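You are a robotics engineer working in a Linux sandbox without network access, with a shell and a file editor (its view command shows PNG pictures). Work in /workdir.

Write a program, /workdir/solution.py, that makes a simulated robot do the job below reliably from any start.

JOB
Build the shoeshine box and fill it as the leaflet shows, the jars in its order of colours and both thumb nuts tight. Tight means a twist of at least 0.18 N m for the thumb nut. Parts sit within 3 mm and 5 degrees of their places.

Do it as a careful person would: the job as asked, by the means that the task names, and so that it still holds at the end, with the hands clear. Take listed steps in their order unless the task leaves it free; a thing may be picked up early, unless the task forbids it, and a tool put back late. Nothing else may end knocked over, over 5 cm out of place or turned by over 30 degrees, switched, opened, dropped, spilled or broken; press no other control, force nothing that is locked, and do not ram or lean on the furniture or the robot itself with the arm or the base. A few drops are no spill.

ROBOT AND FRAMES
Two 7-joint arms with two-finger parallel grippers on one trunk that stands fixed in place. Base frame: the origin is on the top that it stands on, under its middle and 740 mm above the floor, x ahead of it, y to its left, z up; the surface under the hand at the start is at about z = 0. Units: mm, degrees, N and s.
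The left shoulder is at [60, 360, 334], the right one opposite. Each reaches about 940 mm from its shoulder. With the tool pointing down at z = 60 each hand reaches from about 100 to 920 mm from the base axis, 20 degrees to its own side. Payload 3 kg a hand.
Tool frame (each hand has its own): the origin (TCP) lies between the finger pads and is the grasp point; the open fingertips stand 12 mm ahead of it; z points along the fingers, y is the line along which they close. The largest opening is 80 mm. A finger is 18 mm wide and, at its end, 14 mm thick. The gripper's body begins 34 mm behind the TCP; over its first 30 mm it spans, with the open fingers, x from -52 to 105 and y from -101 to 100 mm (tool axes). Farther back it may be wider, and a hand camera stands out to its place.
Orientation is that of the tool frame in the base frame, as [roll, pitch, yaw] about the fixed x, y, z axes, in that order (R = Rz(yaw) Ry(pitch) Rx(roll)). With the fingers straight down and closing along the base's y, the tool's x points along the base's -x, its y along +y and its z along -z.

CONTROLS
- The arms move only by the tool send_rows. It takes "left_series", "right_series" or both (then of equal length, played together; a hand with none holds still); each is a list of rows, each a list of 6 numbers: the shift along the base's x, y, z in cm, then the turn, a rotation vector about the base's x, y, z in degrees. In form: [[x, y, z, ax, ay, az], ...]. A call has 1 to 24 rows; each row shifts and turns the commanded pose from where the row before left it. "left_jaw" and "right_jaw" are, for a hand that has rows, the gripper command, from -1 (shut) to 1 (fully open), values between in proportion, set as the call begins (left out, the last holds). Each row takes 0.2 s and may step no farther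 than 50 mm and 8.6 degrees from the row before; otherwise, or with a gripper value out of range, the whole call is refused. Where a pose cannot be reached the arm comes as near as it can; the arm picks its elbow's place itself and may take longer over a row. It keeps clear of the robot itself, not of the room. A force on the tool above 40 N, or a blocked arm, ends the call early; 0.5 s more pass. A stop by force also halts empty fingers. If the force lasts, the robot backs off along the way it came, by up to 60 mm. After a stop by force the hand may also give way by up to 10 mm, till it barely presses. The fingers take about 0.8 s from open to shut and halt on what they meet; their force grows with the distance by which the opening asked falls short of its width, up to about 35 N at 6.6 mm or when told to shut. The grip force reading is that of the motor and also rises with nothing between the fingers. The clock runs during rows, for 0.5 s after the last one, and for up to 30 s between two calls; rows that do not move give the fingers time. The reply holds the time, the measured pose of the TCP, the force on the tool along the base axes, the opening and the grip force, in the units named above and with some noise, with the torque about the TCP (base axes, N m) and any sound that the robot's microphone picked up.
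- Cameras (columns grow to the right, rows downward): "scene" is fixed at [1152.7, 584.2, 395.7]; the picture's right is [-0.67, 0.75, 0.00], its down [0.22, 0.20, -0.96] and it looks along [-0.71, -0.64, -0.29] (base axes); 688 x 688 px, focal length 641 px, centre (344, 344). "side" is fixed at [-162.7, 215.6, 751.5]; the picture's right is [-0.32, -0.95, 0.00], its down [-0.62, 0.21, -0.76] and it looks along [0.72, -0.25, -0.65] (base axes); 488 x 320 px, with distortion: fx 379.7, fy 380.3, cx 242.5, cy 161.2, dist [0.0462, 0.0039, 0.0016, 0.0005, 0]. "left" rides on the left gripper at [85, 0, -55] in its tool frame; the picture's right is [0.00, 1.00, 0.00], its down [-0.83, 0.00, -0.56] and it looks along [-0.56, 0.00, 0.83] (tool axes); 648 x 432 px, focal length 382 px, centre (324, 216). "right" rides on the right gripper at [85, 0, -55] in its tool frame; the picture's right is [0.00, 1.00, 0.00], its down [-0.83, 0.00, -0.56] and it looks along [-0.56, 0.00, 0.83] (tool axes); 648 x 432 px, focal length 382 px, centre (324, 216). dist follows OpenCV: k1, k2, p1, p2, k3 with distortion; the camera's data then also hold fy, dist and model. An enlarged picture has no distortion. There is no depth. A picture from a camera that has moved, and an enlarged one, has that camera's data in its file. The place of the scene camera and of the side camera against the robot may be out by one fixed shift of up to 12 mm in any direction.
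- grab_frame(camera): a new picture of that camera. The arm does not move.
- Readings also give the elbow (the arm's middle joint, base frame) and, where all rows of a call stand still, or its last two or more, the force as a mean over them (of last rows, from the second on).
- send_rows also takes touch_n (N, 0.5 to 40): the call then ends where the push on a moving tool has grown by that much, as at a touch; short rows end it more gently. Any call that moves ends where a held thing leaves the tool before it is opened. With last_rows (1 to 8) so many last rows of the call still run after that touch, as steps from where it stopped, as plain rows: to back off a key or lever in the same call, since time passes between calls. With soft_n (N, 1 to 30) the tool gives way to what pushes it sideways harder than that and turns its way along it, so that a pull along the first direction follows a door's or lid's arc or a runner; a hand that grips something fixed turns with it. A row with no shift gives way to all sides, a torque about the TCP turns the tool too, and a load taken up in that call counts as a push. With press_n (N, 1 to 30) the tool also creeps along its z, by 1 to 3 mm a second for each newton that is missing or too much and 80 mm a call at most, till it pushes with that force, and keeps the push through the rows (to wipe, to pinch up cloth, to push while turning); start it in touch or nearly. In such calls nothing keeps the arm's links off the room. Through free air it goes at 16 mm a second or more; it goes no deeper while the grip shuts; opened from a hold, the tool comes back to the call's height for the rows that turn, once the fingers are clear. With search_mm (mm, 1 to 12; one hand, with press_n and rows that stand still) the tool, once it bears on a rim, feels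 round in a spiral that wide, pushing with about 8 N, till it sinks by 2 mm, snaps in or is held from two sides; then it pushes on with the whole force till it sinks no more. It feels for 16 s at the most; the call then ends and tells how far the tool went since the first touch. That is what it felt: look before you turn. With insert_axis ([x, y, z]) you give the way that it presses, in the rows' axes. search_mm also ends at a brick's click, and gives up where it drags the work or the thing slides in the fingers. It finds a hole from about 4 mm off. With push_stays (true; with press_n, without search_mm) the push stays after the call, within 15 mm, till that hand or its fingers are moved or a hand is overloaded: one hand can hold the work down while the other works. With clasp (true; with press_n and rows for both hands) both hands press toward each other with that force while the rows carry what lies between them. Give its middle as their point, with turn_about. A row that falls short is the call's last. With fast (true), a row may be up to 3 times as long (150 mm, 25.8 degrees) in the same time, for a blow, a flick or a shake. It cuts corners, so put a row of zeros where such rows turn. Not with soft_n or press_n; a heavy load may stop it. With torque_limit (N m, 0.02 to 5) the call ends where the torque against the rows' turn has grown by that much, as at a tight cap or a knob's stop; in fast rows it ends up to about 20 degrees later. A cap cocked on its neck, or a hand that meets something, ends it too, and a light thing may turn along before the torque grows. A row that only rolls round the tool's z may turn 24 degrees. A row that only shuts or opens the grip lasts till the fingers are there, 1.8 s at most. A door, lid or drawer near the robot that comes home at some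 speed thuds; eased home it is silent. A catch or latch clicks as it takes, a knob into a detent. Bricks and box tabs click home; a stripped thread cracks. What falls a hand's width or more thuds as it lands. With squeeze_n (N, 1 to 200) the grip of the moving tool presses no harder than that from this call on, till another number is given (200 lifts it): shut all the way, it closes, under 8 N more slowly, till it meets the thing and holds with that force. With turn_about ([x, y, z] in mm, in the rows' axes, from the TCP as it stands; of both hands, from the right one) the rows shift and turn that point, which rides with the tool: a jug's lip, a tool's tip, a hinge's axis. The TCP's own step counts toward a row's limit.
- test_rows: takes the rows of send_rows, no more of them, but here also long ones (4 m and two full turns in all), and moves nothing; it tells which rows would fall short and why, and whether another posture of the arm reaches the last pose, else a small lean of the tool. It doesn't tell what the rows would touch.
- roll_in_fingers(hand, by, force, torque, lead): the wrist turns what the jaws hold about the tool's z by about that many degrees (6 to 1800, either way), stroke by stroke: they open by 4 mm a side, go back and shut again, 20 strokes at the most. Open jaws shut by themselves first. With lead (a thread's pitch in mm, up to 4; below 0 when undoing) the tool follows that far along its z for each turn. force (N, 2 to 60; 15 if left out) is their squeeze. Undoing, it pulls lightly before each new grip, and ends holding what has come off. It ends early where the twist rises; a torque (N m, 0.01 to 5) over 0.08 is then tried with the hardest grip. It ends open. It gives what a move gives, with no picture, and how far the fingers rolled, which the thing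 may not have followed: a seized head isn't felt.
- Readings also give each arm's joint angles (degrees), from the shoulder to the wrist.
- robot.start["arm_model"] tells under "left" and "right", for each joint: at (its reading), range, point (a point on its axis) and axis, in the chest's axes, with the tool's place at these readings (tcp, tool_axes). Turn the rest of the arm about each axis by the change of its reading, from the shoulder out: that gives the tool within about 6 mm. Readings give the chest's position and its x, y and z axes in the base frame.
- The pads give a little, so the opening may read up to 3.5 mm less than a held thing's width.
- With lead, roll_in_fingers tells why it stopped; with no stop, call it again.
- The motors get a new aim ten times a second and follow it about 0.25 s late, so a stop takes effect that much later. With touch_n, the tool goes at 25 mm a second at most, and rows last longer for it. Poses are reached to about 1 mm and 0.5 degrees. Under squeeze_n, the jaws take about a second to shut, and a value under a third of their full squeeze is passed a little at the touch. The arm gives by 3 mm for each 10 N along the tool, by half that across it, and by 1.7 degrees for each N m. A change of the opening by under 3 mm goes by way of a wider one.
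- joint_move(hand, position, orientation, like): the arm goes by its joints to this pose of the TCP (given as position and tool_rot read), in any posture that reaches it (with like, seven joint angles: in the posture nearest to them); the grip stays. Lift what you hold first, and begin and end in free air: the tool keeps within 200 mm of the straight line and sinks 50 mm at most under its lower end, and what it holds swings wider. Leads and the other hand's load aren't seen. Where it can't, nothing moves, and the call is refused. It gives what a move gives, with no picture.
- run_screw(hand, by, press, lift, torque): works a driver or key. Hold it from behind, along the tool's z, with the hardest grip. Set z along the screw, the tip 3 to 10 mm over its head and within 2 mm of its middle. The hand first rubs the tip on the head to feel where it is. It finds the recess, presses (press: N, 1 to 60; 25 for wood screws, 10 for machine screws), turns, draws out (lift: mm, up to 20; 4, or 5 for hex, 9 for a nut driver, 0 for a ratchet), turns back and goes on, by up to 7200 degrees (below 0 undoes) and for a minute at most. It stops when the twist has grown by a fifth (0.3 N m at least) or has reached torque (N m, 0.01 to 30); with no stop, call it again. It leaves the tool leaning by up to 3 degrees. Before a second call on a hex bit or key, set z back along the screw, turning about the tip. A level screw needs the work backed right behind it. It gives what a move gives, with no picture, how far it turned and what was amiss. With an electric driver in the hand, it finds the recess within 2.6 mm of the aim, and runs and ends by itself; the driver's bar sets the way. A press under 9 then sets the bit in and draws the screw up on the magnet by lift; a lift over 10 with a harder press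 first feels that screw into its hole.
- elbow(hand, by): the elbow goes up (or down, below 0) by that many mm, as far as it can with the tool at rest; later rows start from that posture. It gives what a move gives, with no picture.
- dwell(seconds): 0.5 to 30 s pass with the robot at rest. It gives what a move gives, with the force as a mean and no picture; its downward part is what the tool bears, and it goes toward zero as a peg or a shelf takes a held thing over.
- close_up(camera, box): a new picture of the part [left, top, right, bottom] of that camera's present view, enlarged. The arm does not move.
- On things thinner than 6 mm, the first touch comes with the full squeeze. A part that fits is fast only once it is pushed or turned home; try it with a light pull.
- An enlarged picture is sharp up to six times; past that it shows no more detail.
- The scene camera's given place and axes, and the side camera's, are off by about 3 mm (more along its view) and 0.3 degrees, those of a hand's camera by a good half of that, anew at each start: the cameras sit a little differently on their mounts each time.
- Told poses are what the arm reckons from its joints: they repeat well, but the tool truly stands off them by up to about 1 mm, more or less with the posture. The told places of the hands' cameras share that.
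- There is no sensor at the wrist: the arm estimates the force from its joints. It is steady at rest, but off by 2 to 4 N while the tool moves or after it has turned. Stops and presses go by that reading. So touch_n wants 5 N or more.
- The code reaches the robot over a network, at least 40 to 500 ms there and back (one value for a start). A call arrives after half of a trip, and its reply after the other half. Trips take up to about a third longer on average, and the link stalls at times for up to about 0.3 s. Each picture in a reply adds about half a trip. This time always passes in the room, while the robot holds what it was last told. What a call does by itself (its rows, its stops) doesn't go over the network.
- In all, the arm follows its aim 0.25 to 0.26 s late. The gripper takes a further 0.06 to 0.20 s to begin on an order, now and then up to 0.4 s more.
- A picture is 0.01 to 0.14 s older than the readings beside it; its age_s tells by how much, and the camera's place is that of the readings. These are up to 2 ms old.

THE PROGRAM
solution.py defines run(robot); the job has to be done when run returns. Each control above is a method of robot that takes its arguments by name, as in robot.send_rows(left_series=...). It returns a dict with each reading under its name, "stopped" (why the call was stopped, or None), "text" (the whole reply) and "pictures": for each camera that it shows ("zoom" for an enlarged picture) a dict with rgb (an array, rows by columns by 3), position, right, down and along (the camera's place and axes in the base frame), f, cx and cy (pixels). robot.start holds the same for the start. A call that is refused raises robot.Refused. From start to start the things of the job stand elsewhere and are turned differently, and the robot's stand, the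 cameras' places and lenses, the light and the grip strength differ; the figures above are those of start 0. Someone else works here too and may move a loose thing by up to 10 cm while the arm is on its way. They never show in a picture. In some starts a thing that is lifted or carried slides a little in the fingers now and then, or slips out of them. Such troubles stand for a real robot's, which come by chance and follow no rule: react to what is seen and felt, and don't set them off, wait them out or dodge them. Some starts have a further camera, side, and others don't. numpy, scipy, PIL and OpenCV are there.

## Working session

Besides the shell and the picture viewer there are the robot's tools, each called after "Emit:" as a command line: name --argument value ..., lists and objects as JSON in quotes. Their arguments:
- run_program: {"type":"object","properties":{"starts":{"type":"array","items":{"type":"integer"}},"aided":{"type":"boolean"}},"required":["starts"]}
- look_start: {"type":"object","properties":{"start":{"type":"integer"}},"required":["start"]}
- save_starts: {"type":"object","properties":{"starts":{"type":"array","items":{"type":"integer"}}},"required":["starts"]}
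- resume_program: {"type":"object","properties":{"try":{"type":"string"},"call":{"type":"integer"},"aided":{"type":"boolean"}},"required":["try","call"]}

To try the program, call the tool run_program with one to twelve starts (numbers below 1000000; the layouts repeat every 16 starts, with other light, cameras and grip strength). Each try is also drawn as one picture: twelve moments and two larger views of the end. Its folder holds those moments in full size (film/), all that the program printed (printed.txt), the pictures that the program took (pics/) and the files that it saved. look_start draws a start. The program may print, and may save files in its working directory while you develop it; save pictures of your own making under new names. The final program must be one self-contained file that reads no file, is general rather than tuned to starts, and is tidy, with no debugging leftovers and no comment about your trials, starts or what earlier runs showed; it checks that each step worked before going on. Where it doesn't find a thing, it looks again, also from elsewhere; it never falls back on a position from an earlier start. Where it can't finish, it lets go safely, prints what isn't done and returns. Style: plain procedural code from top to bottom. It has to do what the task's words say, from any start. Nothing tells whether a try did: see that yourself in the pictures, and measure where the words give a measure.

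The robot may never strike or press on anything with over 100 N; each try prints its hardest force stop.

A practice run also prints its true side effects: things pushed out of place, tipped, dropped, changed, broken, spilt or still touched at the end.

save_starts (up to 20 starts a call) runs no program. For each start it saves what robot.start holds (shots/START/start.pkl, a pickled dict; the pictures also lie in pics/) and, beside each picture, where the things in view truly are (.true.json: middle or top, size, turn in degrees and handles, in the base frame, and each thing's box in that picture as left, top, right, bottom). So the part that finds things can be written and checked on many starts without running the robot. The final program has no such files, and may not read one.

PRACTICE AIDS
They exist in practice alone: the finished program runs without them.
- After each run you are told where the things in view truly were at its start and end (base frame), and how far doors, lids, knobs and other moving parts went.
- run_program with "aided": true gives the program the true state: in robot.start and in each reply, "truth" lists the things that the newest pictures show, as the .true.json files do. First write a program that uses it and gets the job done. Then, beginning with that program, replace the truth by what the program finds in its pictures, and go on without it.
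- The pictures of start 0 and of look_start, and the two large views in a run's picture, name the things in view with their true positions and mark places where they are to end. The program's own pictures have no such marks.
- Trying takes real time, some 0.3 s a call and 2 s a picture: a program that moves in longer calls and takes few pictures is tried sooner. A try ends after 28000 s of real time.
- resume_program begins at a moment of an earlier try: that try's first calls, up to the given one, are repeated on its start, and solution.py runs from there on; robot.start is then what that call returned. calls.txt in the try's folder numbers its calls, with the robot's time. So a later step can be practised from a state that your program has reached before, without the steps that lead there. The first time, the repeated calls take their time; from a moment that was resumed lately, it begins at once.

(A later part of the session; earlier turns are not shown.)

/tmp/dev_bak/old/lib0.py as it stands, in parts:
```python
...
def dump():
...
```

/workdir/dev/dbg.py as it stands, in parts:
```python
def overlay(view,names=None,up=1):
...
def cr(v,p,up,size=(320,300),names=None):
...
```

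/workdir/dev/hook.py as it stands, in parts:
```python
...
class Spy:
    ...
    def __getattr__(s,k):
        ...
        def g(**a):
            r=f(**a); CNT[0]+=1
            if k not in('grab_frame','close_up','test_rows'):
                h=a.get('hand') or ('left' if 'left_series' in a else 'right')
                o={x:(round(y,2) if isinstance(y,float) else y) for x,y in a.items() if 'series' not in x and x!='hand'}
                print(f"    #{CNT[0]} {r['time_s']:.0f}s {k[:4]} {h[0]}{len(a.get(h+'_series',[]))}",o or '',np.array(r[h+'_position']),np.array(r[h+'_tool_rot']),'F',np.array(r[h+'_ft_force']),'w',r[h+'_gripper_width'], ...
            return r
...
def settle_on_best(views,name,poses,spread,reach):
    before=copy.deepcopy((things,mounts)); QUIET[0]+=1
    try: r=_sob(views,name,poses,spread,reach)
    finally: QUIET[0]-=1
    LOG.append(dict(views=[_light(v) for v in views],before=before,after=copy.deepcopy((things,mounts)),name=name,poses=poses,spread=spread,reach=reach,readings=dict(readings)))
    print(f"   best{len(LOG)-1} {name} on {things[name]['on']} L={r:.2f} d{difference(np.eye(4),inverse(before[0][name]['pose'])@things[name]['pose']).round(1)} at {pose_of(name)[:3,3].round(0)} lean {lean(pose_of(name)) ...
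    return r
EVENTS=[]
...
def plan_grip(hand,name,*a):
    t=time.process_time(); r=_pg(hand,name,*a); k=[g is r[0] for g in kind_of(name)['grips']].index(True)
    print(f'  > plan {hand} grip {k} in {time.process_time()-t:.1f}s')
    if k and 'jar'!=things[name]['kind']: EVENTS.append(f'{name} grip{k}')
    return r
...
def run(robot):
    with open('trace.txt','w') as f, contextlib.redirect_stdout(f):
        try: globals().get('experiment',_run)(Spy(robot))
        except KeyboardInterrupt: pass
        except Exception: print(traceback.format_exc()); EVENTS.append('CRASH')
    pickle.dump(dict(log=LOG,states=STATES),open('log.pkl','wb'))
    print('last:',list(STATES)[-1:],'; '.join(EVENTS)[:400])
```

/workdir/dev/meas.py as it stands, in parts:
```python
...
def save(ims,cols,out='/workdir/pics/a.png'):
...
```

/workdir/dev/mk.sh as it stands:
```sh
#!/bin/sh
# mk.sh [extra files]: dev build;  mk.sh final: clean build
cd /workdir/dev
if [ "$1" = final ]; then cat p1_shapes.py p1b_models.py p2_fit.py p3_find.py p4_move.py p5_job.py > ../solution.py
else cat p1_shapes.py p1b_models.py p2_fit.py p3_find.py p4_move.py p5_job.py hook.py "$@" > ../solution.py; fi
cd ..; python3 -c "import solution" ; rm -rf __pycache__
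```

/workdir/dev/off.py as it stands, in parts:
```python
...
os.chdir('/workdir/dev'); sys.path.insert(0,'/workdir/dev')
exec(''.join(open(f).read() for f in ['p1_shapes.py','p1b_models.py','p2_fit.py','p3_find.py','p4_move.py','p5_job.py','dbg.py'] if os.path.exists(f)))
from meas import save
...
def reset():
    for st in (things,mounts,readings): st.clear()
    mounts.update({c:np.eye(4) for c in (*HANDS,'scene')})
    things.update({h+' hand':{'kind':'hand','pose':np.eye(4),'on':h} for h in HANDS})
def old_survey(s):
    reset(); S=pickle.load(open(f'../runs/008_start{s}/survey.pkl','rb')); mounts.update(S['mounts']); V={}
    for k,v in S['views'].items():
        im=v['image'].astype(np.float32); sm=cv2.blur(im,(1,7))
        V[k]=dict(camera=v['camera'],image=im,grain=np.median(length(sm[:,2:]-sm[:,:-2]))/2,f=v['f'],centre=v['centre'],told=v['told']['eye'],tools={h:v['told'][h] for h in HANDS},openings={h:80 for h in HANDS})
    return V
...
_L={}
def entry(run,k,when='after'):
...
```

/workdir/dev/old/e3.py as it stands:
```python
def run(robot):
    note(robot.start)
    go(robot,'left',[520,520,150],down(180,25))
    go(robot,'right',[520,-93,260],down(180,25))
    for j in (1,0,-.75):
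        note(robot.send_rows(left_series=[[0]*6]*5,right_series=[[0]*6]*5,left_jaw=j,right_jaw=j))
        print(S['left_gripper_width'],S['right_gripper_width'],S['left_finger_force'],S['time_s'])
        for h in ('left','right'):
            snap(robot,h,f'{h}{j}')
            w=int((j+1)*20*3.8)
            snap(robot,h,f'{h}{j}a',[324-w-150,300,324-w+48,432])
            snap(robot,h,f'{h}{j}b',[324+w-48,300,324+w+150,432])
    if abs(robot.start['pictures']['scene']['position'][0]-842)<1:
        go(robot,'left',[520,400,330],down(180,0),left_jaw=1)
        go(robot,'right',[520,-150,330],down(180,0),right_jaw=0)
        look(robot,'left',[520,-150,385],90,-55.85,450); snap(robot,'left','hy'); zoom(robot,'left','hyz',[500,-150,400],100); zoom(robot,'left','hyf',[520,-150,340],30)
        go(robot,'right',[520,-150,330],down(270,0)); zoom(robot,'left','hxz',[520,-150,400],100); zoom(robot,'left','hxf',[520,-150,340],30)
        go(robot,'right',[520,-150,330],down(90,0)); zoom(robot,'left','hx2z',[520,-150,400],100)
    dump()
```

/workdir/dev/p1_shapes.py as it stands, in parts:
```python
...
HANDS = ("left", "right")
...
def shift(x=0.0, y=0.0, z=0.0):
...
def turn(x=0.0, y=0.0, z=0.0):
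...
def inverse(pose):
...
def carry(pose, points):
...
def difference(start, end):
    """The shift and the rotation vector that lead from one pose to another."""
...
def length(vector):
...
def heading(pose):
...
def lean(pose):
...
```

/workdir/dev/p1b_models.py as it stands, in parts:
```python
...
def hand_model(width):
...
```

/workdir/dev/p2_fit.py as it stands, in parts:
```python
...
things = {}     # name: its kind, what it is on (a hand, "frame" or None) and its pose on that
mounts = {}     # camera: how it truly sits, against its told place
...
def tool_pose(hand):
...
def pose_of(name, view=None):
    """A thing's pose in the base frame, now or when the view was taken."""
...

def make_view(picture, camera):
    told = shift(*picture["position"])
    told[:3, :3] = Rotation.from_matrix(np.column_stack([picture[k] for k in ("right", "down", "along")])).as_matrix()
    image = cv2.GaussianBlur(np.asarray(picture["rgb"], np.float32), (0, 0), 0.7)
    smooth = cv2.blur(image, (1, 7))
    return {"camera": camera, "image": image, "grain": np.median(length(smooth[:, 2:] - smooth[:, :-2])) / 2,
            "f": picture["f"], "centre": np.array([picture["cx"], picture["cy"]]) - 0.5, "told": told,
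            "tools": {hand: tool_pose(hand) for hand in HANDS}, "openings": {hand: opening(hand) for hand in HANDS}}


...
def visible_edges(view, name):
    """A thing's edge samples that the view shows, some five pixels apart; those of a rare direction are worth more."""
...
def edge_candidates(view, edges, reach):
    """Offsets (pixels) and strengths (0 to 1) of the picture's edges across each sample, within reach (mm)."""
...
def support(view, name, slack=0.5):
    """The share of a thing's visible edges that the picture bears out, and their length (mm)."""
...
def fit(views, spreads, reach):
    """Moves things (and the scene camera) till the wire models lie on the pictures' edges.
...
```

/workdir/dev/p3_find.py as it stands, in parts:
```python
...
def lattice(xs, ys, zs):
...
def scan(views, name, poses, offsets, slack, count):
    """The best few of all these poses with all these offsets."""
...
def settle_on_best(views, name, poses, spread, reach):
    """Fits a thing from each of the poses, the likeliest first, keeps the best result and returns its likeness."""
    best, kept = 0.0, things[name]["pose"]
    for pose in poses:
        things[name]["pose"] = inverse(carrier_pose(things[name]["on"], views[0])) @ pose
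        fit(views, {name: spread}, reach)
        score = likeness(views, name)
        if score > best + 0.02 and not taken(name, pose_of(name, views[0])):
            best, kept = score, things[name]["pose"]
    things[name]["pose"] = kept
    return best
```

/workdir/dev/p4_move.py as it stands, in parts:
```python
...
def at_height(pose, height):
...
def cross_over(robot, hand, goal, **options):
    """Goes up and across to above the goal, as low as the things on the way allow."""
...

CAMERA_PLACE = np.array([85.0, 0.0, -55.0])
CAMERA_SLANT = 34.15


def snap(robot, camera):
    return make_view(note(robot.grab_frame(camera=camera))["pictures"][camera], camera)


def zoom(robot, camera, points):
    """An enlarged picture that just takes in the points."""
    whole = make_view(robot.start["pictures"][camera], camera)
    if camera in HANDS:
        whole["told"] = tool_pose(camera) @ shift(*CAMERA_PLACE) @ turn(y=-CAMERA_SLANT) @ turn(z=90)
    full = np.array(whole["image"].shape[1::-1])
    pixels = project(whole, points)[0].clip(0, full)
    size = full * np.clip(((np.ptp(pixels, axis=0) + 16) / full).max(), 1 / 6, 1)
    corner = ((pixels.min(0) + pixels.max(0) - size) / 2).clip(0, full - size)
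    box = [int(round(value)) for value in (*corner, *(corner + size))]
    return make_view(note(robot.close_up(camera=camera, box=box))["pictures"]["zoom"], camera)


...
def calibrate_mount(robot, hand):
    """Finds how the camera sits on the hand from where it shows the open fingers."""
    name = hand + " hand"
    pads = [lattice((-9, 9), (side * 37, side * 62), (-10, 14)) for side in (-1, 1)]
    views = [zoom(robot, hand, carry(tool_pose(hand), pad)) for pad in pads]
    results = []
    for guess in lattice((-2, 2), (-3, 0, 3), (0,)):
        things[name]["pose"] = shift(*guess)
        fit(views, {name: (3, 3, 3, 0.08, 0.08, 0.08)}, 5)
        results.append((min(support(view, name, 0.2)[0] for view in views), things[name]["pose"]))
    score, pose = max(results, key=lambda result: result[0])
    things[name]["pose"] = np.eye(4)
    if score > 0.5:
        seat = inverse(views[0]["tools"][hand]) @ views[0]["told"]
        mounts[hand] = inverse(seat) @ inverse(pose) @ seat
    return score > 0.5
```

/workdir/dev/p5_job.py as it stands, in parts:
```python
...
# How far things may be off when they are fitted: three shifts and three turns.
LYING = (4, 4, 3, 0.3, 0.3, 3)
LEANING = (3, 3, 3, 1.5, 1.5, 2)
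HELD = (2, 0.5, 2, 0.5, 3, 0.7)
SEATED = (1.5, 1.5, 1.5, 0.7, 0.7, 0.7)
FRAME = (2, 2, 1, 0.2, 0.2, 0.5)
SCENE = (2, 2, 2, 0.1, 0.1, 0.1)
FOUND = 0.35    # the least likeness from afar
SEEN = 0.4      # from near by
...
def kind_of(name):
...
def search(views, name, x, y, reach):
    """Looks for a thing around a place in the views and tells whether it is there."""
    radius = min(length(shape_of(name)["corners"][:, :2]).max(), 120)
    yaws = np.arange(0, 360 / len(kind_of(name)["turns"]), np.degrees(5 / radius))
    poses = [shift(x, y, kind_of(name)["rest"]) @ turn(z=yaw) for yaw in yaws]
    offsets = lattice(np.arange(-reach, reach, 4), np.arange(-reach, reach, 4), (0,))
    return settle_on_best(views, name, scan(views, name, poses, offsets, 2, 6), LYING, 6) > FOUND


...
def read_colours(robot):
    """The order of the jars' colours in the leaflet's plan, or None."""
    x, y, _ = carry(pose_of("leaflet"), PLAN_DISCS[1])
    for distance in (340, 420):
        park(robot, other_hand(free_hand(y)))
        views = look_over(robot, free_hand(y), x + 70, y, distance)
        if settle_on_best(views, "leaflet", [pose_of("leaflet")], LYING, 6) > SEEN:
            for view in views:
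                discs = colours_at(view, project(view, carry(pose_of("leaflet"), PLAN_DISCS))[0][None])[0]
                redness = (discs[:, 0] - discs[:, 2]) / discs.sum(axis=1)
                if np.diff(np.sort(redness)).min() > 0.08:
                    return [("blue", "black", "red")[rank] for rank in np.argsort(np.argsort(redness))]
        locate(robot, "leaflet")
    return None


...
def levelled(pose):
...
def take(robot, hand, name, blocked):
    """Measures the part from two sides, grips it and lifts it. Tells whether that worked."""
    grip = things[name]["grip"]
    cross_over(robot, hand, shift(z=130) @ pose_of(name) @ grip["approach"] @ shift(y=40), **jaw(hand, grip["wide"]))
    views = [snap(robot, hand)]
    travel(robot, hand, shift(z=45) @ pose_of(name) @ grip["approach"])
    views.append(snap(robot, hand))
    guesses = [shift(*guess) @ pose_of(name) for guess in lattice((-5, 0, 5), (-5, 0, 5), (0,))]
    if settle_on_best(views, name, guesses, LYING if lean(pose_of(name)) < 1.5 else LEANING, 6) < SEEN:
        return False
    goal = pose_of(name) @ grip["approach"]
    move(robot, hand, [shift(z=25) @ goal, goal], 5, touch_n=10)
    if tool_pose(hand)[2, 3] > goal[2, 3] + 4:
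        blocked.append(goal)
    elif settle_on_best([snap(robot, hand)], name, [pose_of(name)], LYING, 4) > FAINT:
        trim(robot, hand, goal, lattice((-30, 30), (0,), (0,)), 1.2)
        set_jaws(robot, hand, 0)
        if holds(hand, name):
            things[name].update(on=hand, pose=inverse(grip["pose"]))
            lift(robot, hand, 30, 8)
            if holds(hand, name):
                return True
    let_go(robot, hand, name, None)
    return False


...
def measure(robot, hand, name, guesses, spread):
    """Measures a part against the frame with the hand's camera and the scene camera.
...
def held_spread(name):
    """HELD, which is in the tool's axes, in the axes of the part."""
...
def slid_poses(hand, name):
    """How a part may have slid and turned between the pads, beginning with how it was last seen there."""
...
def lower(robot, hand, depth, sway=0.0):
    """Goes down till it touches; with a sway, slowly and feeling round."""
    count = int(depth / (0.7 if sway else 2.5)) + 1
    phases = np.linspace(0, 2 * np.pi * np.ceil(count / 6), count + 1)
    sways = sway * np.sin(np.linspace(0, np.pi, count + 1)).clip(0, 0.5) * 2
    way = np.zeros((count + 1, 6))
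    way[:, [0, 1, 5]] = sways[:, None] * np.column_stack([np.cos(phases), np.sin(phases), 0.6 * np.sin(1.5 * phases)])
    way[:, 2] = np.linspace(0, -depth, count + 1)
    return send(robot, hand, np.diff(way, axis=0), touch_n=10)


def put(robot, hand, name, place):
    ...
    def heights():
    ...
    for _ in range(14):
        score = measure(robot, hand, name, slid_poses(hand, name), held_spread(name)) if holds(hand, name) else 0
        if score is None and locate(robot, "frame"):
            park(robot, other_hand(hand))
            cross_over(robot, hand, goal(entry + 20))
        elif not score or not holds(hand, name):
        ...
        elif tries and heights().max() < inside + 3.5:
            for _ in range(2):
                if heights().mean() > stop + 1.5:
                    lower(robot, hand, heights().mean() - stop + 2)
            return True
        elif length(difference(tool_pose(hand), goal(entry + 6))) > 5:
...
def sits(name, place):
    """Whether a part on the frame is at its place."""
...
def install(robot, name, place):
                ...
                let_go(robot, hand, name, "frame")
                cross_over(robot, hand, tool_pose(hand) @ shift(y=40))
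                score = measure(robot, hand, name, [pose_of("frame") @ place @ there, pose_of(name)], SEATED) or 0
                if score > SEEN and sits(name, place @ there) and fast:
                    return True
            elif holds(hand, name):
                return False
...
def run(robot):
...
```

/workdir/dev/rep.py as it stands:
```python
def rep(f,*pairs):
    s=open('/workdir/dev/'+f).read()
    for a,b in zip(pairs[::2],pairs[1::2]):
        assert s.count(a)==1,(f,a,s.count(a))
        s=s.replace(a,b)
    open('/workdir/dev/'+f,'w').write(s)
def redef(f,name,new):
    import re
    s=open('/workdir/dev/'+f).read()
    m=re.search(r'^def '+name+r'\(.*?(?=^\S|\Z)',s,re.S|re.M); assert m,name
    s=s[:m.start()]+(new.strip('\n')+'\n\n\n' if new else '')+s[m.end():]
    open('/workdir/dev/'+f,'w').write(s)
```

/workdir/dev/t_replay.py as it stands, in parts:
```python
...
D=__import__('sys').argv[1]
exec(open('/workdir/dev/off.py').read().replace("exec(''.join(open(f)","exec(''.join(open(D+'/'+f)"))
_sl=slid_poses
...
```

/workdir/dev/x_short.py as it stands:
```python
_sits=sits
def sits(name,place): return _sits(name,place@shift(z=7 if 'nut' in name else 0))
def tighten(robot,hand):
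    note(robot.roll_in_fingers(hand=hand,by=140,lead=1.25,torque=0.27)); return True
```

View /workdir/pics/a.png

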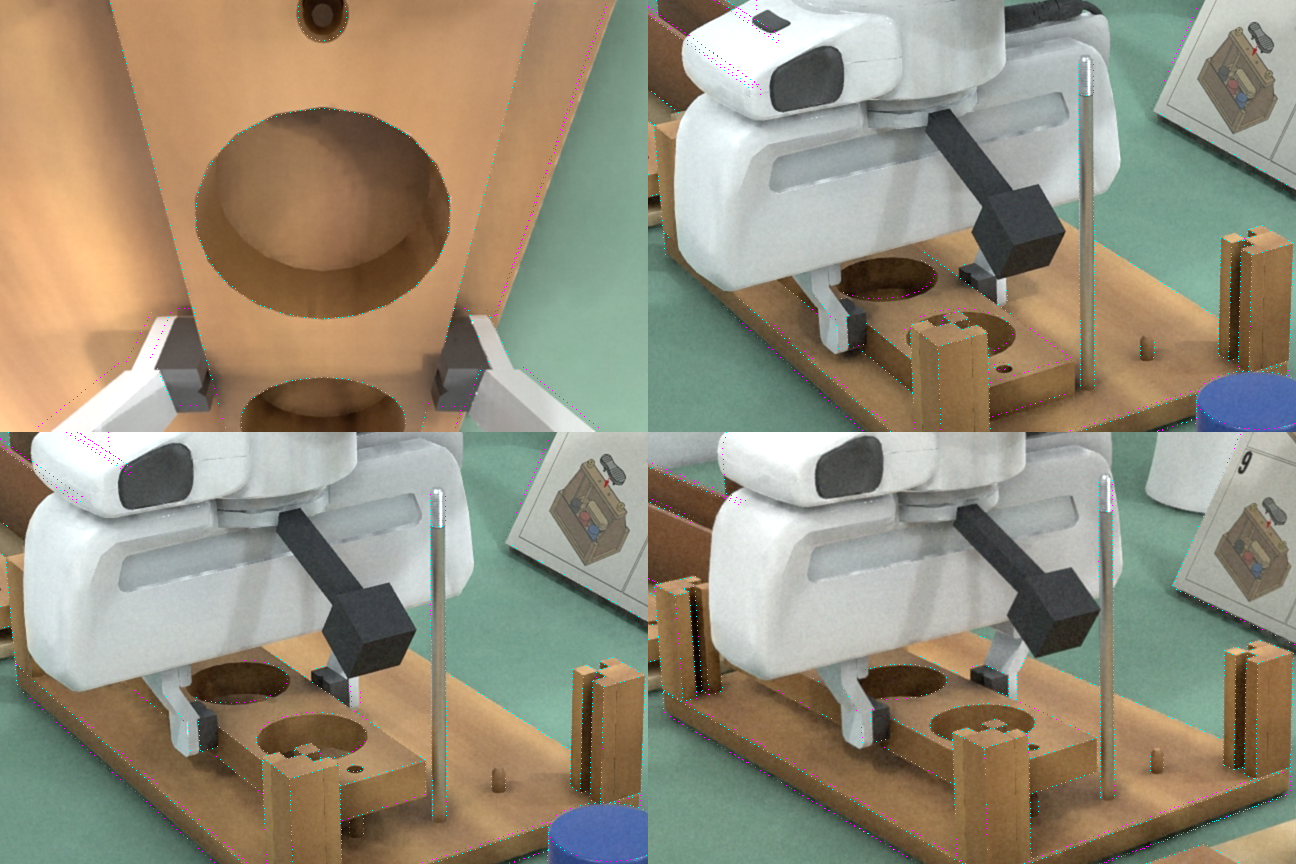

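```bash
cd /workdir/dev; export OMP_NUM_THREADS=1 OPENBLAS_NUM_THREADS=1
cat > /tmp/v.py <<'E'
exec(open('/workdir/dev/off.py').read())
hm=hand_model.__wrapped__
for run in('015_start30','015_start21'):
  V,e=entry(run,0); seen=set()
  for k,e in enumerate(_L[run]['log']):
    v=e['views'][0]; h=v['camera']
    if h=='scene' or (h,round(v['openings'][h]/4)) in seen: continue
    seen.add((h,round(v['openings'][h]/4)))
    V,e=entry(run,k); v=V[0]; n=h+' hand'; w=v['openings'][h]; res=[]
    for o in list(things):
        if o!=n: del things[o]
    for side in(-1,1):
        best=(0,)
        for dy in np.arange(-3,3.01,.2):
            things[n]['pose']=shift(0,side*(dy+(w-round(w))/2),0); E=visible_edges(v,n); m=(E['pixels'][:,0]-324)*side>0
            o,s=edge_candidates(v,E,1); sc=(s*np.exp(-.5*(o/1)**2)).max(1)[m].mean()
            best=max(best,(sc,dy))
        res+=best
    print(run[-2:],h[0],w,np.array(res),'G' if e['readings'][h+'_finger_force']>10 else '',end=' | ')
  print(difference(np.eye(4),mounts['left']),difference(np.eye(4),mounts['right']))
E
python3 /tmp/v.py | tr -s ' '
```

```text
30 l 79.9 [0.92 0.6 0.77 0. ] | 30 r 79.9 [ 0.65 0.4 0.69 -0.4 ] | 30 l 68.0 [ 0.34 -1.8 0.28 -0.6 ] | 30 l 55.8 [ 0.3 -1.8 0.3 0.4] G | 30 l 63.7 [ 0.33 -1.6 0.33 0.4 ] | 30 l 59.4 [ 0.32 -2.2 0.31 0.6 ] | 30 l 45.5 [ 0.37 -1.8 0.34 0.6 ] G | 30 l 52.5 [ 0.53 -1.6 0.44 0.8 ] | 30 l 39.6 [ 0.29 -2. 0.33 0.8 ] G | 30 l 46.9 [ 0.34 -1.8 0.35 0.4 ] | 30 l 23.4 [ 0.32 -3. 0.37 2.6 ] G | 30 l 36.3 [0.27 1. 0.4 2.6 ] | 30 r 24.1 [ 0.79 -1. 0.52 0.4 ] | 30 r 5.6 [ 0.46 1. 0.45 -0.8 ] G | 30 r 13.5 [ 0.78 0.2 0.73 -0.2 ] | 30 r 9.2 [ 0.47 -1. 0.38 0.6 ] | 30 r 58.1 [ 0.53 -1.2 0.45 0.4 ] | 30 r 43.6 [ 0.61 -1.2 0.57 0.4 ] G | 30 r 57.8 [ 0.42 -2.2 0.38 0.6 ] | 30 r 38.0 [ 0.46 -1.4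 0.48 0.4 ] | 30 r 51.8 [ 0.64 -1. 0.69 0.6 ] | 30 r 37.0 [ 0.5 -1.2 0.44 0.4 ] G | [ 1.62 1.59 -0.98 -0.01 0.01 0.04] [-0.66 1.21 0.95 -0. 0.01 0.01]
21 l 79.9 [0.89 0.2 0.69 0.4 ] | 21 r 79.9 [ 0.51 0. 0.57 -0.4 ] | 21 l 68.1 [ 0.56 2. 0.4 -0.4 ] | 21 l 55.9 [ 0.52 1.4 0.45 -0.2 ] G | 21 l 63.6 [0.42 2.2 0.39 0.4 ] | 21 l 59.6 [0.43 1.8 0.38 0.2 ] | 21 l 45.5 [ 0.54 2. 0.37 -0.2 ] G | 21 l 51.4 [0.43 2. 0.34 0.2 ] | 21 l 39.6 [0.4 1.6 0.4 0. ] G | 21 l 46.6 [0.39 1.6 0.38 0.4 ] | 21 l 23.3 [ 0.85 2. 0.87 -1.8 ] G | 21 l 36.3 [ 0.83 2. 0.89 -2. ] | 21 r 24.4 [ 0.58 1. 0.58 -0.6 ] | 21 r 5.5 [ 0.79 0. 0.72 -0.2 ] G | 21 r 13.7 [ 0.89 -0.2 0.88 -0.2 ] | 21 r 9.2 [ 0.81 1. 0.71 -1. ] | 21 r 58.1 [ 0.68 1.4 0.66 -0.6 ] | 21 r 43.7 [ 0.47 1.2 0.51 -0.4 ] G | 21 r 57.7 [ 0.69 1.2 0.77 -0.8 ] | 21 r 37.7 [ 0.55 1.2 0.74 -0.6 ] | 21 r 40.7 [ 0.44 -0.4 0.35 1.4 ] | 21 r 51.8 [ 0.49 1.2 0.57 -0.2 ] | [-1.61 0.44 0.43 -0.01 -0.01 -0.02] [ 0.31 -0.1 -0.18 -0.01 -0.01 -0.03]
```

```bash
cd /workdir/dev; export OMP_NUM_THREADS=1 OPENBLAS_NUM_THREADS=1
cat > /tmp/v.py <<'E'
exec(open('/workdir/dev/off.py').read())
NOM=shift(*CAMERA_PLACE)@turn(y=-CAMERA_SLANT)@turn(z=90)
for run in('015_start30','015_start21','015_start27'):
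  V,e=entry(run,0); seen=set(); A={h:[] for h in HANDS}
  for k,e in enumerate(_L[run]['log']):
    v=e['views'][0]; h=v['camera']
    if h=='scene': continue
    T=v['tools'][h]; d=difference(NOM,inverse(T)@v['told']); A[h].append((T,d))
    key=(h,round(heading(T)/45)%8,round(lean(T)/30))
    if key in seen or run[-2:]!='30': continue
    seen.add(key); print(h,round(heading(T)),round(lean(T)),d)
  V,e=entry(run,k)
  for h in HANDS:
    M=np.vstack([np.hstack([np.eye(3),T[:3,:3].T]) for T,d in A[h]])
    for s in(slice(0,3),slice(3,6)):
        b=np.concatenate([d[s] for T,d in A[h]]); x=np.linalg.lstsq(M,b,rcond=None)[0]; print(run[-2:],h,'tool',x[:3],'base',x[3:],'rms',(M@x-b).std().round(3))
    v=[e['views'][-1] for e in _L[run]['log'] if e['views'][0]['camera']==h][0]
    print('   calibrated seat',difference(NOM,inverse(v['tools'][h])@v['told']@mounts[h]))
E
python3 /tmp/v.py | tr -s ' '
```

```text
left -174 137 [ 0.65 -1.4 0.23 0.04 0.01 0.08]
right -175 137 [ 0.49 -0.11 1.82 0.03 -0.09 -0.01]
left 93 179 [-1.61 -0.84 0.17 0.01 -0.09 -0.11]
left 42 179 [-1.37 1.07 0.1 0.05 -0.07 -0.18]
left 102 160 [-1.34 -0.39 -0.67 0.06 -0.07 0.04]
left 1 180 [-0.39 1.43 -0.09 -0.06 -0.12 -0.1 ]
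right -90 155 [-0.3 0.91 1.37 -0.12 -0.09 0.02]
right -76 180 [-0.58 1.21 1.2 0. -0.01 -0.03]
right 116 179 [ 0.96 -1.35 1.56 -0.11 -0.06 -0.02]
30 left tool [0.17 0.06 0.05] base [-0.48 -1.32 0.05] rms 0.227
30 left tool [-0.04 -0.06 0.06] base [-0.05 0.02 0.12] rms 0.064
 calibrated seat [-0.5 0.31 -1.26 -0. 0. -0.03]
30 right tool [ 0.22 -0.14 0.02] base [-1.23 0.2 -1.19] rms 0.228
30 right tool [-0.05 -0.07 0.04] base [-0.06 -0.02 0.09] rms 0.06
 calibrated seat [-0.96 -0.39 1.54 0.1 -0.15 0.03]
21 left tool [0.1 0.09 0.05] base [0.15 1.03 0.04] rms 0.174
21 left tool [-0.01 -0.08 0.02] base [ 0.05 0.06 -0.06] rms 0.038
 calibrated seat [-0.8 -0.59 0.11 -0.03 0.02 -0.02]
21 right tool [ 0.09 0.02 -0.08] base [ 0.94 0.02 -1.04] rms 0.167
21 right tool [-0.02 -0.06 0.03] base [ 0.05 0.04 -0.04] rms 0.035
 calibrated seat [-0.78 0.23 0.6 -0.1 0.02 0.02]
27 left tool [-0.03 0.1 -0.01] base [-1.39 0.05 0.06] rms 0.202
27 left tool [-0.02 -0.04 0.01] base [-0.09 -0.01 -0.01] rms 0.047
 calibrated seat [ 0.26 -0.45 0.6 0.12 -0. -0.03]
27 right tool [-0.09 -0. 0.17] base [-0.32 1.13 -0.95] rms 0.218
27 right tool [-0.06 -0.08 0.05] base [-0.08 -0.03 0.05] rms 0.043
 calibrated seat [-1.77 -1.37 3.76 -0.03 -0.1 0.03]
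```

```bash
cd /workdir/dev; export OMP_NUM_THREADS=1 OPENBLAS_NUM_THREADS=1
python3 - <<'E'
from rep import *
rep('p2_fit.py','''def make_view(picture, camera):
''','''CAMERA_PLACE = np.array([85.0, 0.0, -55.0])
CAMERA_SLANT = 34.2
CAMERA_SEAT = shift(*CAMERA_PLACE) @ turn(y=-CAMERA_SLANT) @ turn(z=90)


def make_view(picture, camera):
''','''    image = cv2.GaussianBlur(np.asarray''','''    if camera in HANDS:
        told = tool_pose(camera) @ CAMERA_SEAT
    image = cv2.GaussianBlur(np.asarray''')
rep('p4_move.py','''CAMERA_PLACE = np.array([85.0, 0.0, -55.0])
CAMERA_SLANT = 34.15


''','','''    if camera in HANDS:
        whole["told"] = tool_pose(camera) @ shift(*CAMERA_PLACE) @ turn(y=-CAMERA_SLANT) @ turn(z=90)
''','','''        seat = inverse(views[0]["tools"][hand]) @ views[0]["told"]
        mounts[hand] = inverse(seat) @ inverse(pose) @ seat
''','''        mounts[hand] = inverse(pose @ CAMERA_SEAT) @ CAMERA_SEAT
''')
E
cat > conv.py <<'E'
# converts old logs to the new camera convention
exec(open('/workdir/dev/off.py').read())
for run in sys.argv[1:]:
    V,e=entry(run,0); L=_L[run]
    if L.get('conv'): continue
    new={}
    for h in HANDS:
        k=[k for k,e in enumerate(L['log']) if e['views'][0]['camera']==h][0]
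        V,e=entry(run,k); v=V[-1]; M=inverse(CAMERA_SEAT)@inverse(v['tools'][h])@v['told']@mounts[h]
        for o in list(things):
            if 'hand' not in o: del things[o]
        mounts[h]=M
        for v in V: v['told']=v['tools'][h]@CAMERA_SEAT
        fit(V,{h+' hand':(.3,.3,.3,.01,.01,.01)},1); new[h]=inverse(things[h+' hand']['pose']@CAMERA_SEAT)@CAMERA_SEAT@M
    for e in L['log']:
        for v in e['views']:
            if v['camera'] in HANDS: v['told']=v['tools'][v['camera']]@CAMERA_SEAT
        for w in('before','after'): e[w][1].update(new)
    for s in L['states'].values(): s[1][1].update(new)
    L['conv']=1; pickle.dump(L,open(f'../runs/{run}/log.pkl','wb'))
E
R="015_start21 015_start25 015_start27 015_start28 015_start29 015_start30"
python3 conv.py $R 014_start20 014_start26
(python3 t_replay.py /tmp/dev_bak /tmp/r0 $R & python3 t_replay.py /workdir/dev /tmp/r1 $R; wait); python3 t_sum.py /tmp/r0 /tmp/r1; df -h /workdir | tail -1
```

```text
jar holder
   held L 0.56 0.82 mean [0.2 0.2 0.3] max [0.3 0.5 0.4] seat L 0.83 0.88 [0.5 0.6 0.1 0.1 0.1]
   held L 0.55 0.81 mean [0.2 0.3 0.4] max [0.4 0.6 0.8] seat L 0.82 0.89 [0.9 0.8 0.6 0.2 0.2]
brush holder
   held L 0.59 0.76 mean [0.6 0.6 1. ] max [1.7 1.4 1.9] seat L 0.77 0.83 [0.7 1.1 0.3 0.4 0.1]
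   held L 0.64 0.86 mean [0.4 0.4 0.6] max [1.5 0.9 1.7] seat L 0.78 0.84 [0.6 0.9 0.2 0.2 0. ]
jar
   held L 0.70 0.79 mean [0.2 0.1 0.4] max [0.5 0.2 1. ] seat L 0.67 0.80 [1.3 1.2 0.5 0.6 0.5]
   held L 0.71 0.79 mean [0.2 0.1 0.4] max [0.5 0.3 1.2] seat L 0.68 0.80 [1.2 1.2 0.5 0.7 0.5]
brush
   held L 0.73 0.84 mean [0.1 0.2 0.5] max [0.2 0.5 0.8] seat L 0.79 0.87 [0.8 0.6 1.2 0.7 0.5]
   held L 0.73 0.84 mean [0.1 0.3 0.4] max [0.1 0.5 0.7] seat L 0.83 0.86 [0.9 0.7 1.  0.9 0.6]
dauber
   held L 0.72 0.79 mean [0.4 0.1 0.2] max [1.4 0.2 0.5] seat L 0.53 0.64 [1.1 1.9 2.1 0.7 0.8]
   held L 0.69 0.78 mean [0.4 0.1 0.3] max [1.5 0.4 0.5] seat L 0.51 0.62 [1.  2.2 1.5 0.6 0.9]
end panel
   held L 0.64 0.78 mean [0.4 0.3 0.6] max [1.4 0.7 1.5] seat L 0.54 0.61 [1.  0.5 0.6 0.5 0.4]
   held L 0.60 0.71 mean [0.3 0.3 0.7] max [1.  0.5 1.7] seat L 0.54 0.59 [1.3 0.4 1.2 0.3 0.8]
side panel
   held L 0.42 0.71 mean [0.9 0.5 2. ] max [ 2.   1.  10.4] seat L 0.47 0.57 [2.3 0.8 1.6 1.1 1.1]
   held L 0.35 0.67 mean [0.4 0.4 1.6] max [1.9 1.1 8.9] seat L 0.55 0.62 [2.7 0.8 0.7 0.7 0.3]
top bar
   held L 0.87 0.93 mean [0.3 0.1 0.3] max [1.1 0.2 0.7] seat L 0.82 0.85 [0.7 0.5 9.9 0.4 0.1]
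   held L 0.70 0.83 mean [0.4 0.3 0.5] max [1.  0.5 1.2] seat L 0.81 0.86 [ 0.7  0.5 10.1  0.5  0.2]
nut
   held L 0.66 0.82 mean [0.1 0.1 0.1] max [0.3 0.1 0.2] seat L 0.68 0.72 [0.9 0.4 6.2 0.4 0.3]
   held L 0.69 0.81 mean [0.5 0.1 0.3] max [2.1 0.4 1.4] seat L 0.68 0.73 [0.7 0.3 6.2 0.5 0.5]
footrest
   held L 0.74 0.82 mean [0.1 0.2 0.1] max [0.2 0.3 0.2] seat L 0.78 0.83 [0.9 0.4 0.3 0.2 0.1]
   held L 0.65 0.71 mean [0.5 0.2 0.7] max [0.9 0.7 1.2] seat L 0.75 0.82 [1.  0.4 0.2 0.4 0.2]
/dev/vda        252G  4.2G   77G   6% /
```

```bash
cd /workdir/dev; export OMP_NUM_THREADS=1 OPENBLAS_NUM_THREADS=1
cat >> off.py <<'E'
def remeasure(run,k,keep=None):
    global snap,zoom
    V,e=entry(run,k); log=_L[run]['log']; j=k-1
    while len(log[j]['views'])!=1: j-=1
    n=e['name']; entry(run,j,'before'); h=V[0]['camera']
    if keep: things.update(keep[0]); mounts.update(keep[1])
    snap=lambda r,c:V[0]; zoom=lambda r,c,p:V[1]
    s=measure(None,h,n,slid_poses(h,n),held_spread(n)) if things[n]['on']==h else measure(None,h,n,e['poses'],SEATED)
    return V,n,s
E
cat > /tmp/v.py <<'E'
exec(open('/workdir/dev/off.py').read())
ims=[]
for run,ks in(('015_start28',(255,259)),('015_start25',(289,293))):
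  keep=None
  for k in ks:
    V,n,s=remeasure(run,k,keep); keep=copy.deepcopy((things,mounts)); print(n,s,difference(np.eye(4),things[n]['pose']@things[n]['grip']['pose']),pose_of('frame')[:3,3],[support(v,n) for v in V])
  P=pose_of(n); ims+=[overlay(V[0]),cr(V[1],carry(P,(0,0,7)),2 if 'foot' in n else 4,(648,432))]
save(ims,2)
E
python3 /tmp/v.py | tr -s ' '
```

```text
first nut 0.816860070346144 [-0.72 -0.07 -0.84 0.02 0.29 0.15] [502.49 -93.96 0.74] [(0.9343954080030522, 128.91924425800337), (0.8149307716913338, 116.22087655308724)]
first nut 0.8157577548821177 [-2.62 -0.16 0.55 0.06 -0.65 0.38] [501.61 -93.42 -1.96] [(0.9041305625824584, 127.2768996456974), (0.8162752145207555, 118.8487003001932)]
footrest 0.753950974608036 [-3.12 -0.21 -0.4 -0.15 0.11 -0.02] [485.79 -91.52 -1.68] [(0.824959635413639, 432.9770348022324), (0.7483290445628799, 945.4906680199165)]
footrest 0.7338757510719912 [-3.88 -0.36 0.1 -0.21 -0.15 -0.29] [486. -91.88 -1.36] [(0.7367429879752547, 432.22550864526784), (0.8216996358408538, 958.2827943843486)]
```

View /workdir/pics/a.png

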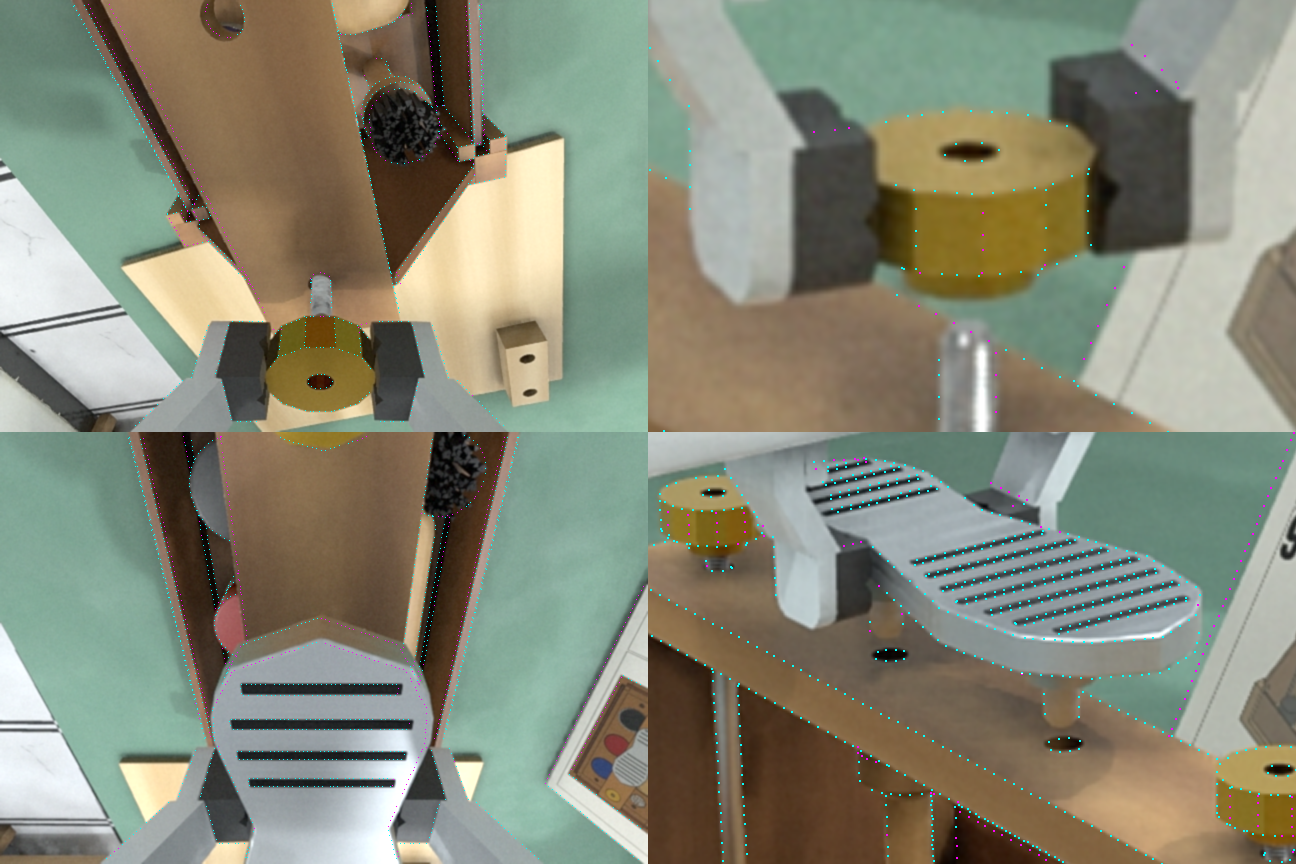

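```bash
cd /workdir/dev; export OMP_NUM_THREADS=1 OPENBLAS_NUM_THREADS=1
python3 - <<'E'
from rep import *
rep('p5_job.py','''LYING = (4, 4, 3, 0.3, 0.3, 3)
''','''AFAR = (4, 4, 3, 0.3, 0.3, 3)
LYING = (4, 4, 0.6, 0.3, 0.3, 3)
''','FRAME = (2, 2, 1, 0.2, 0.2, 0.5)','FRAME = (1.2, 1.2, 0.5, 0.1, 0.1, 0.3)','SCENE = (2, 2, 2, 0.1, 0.1, 0.1)','SCENE = (1, 1, 1, 0.04, 0.04, 0.04)',
'scan(views, name, poses, offsets, 2, 6), LYING, 6)','scan(views, name, poses, offsets, 2, 6), AFAR, 6)',
'[pose_of("leaflet")], LYING, 6)','[pose_of("leaflet")], AFAR, 6)',
'lattice((-5, 0, 5), (-5, 0, 5), (0,))','lattice((0, -5, 5), (0, -5, 5), (0,))',
'''            for _ in range(2):
                if heights().mean() > stop + 1.5:
                    lower(robot, hand, heights().mean() - stop + 2)
''','''            for sway in (0, 0.6, 1.2):
                if heights().mean() > stop + 1.5 + sway:
                    lower(robot, hand, heights().mean() - stop + 2, sway)
''','(0.7 if sway else 2.5)','(0.5 if sway else 2.5)',
'''                cross_over(robot, hand, tool_pose(hand) @ shift(y=40))
                score = measure(robot, hand, name, [pose_of("frame") @ place @ there, pose_of(name)], SEATED) or 0
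                if score > SEEN and sits(name, place @ there) and fast:
                    return True
''','''                for aside in (45, -90):
                    cross_over(robot, hand, tool_pose(hand) @ shift(y=aside))
                    score = measure(robot, hand, name, [pose_of("frame") @ place @ there, pose_of(name)], SEATED) or 0
                    if score > SEEN and sits(name, place @ there) and fast:
                        return True
''','''    return settle_on_best(views, name, scan(views, name, poses, offsets, 2, 6), AFAR, 6) > FOUND
''','''    score = settle_on_best(views, name, scan(views, name, poses, offsets, 2, 6), AFAR, 6)
    things[name]["pose"] = at_height(levelled(pose_of(name)), kind_of(name)["rest"])
    return score > FOUND
''')
rep('p3_find.py','score > best + 0.02','score > best + 0.03')
rep('hook.py','''            r=f(**a); CNT[0]+=1
''','''            r=f(**a); CNT[0]+=1
            if 'left the tool' in r['text']: EVENTS.append(f'#{CNT[0]} LOST')
''','''    print(f"   best{len''','''    if things[name]['on'] in HANDS and length(difference(before[0][name]['pose'],things[name]['pose']))>5: EVENTS.append(f'#{CNT[0]} slid {name}')
    print(f"   best{len''',"if k and 'jar'!=things[name]['kind']","if k and things[name]['kind'] not in('jar','top bar','footrest')",
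"'; '.join(EVENTS)[:400]","re.sub(r' +',' ','; '.join(EVENTS).replace('=False','').replace('=True','').replace('left,','').replace('right,',''))[:400]")
E
./mk.sh x_short.py
```

```text
(no output)
```

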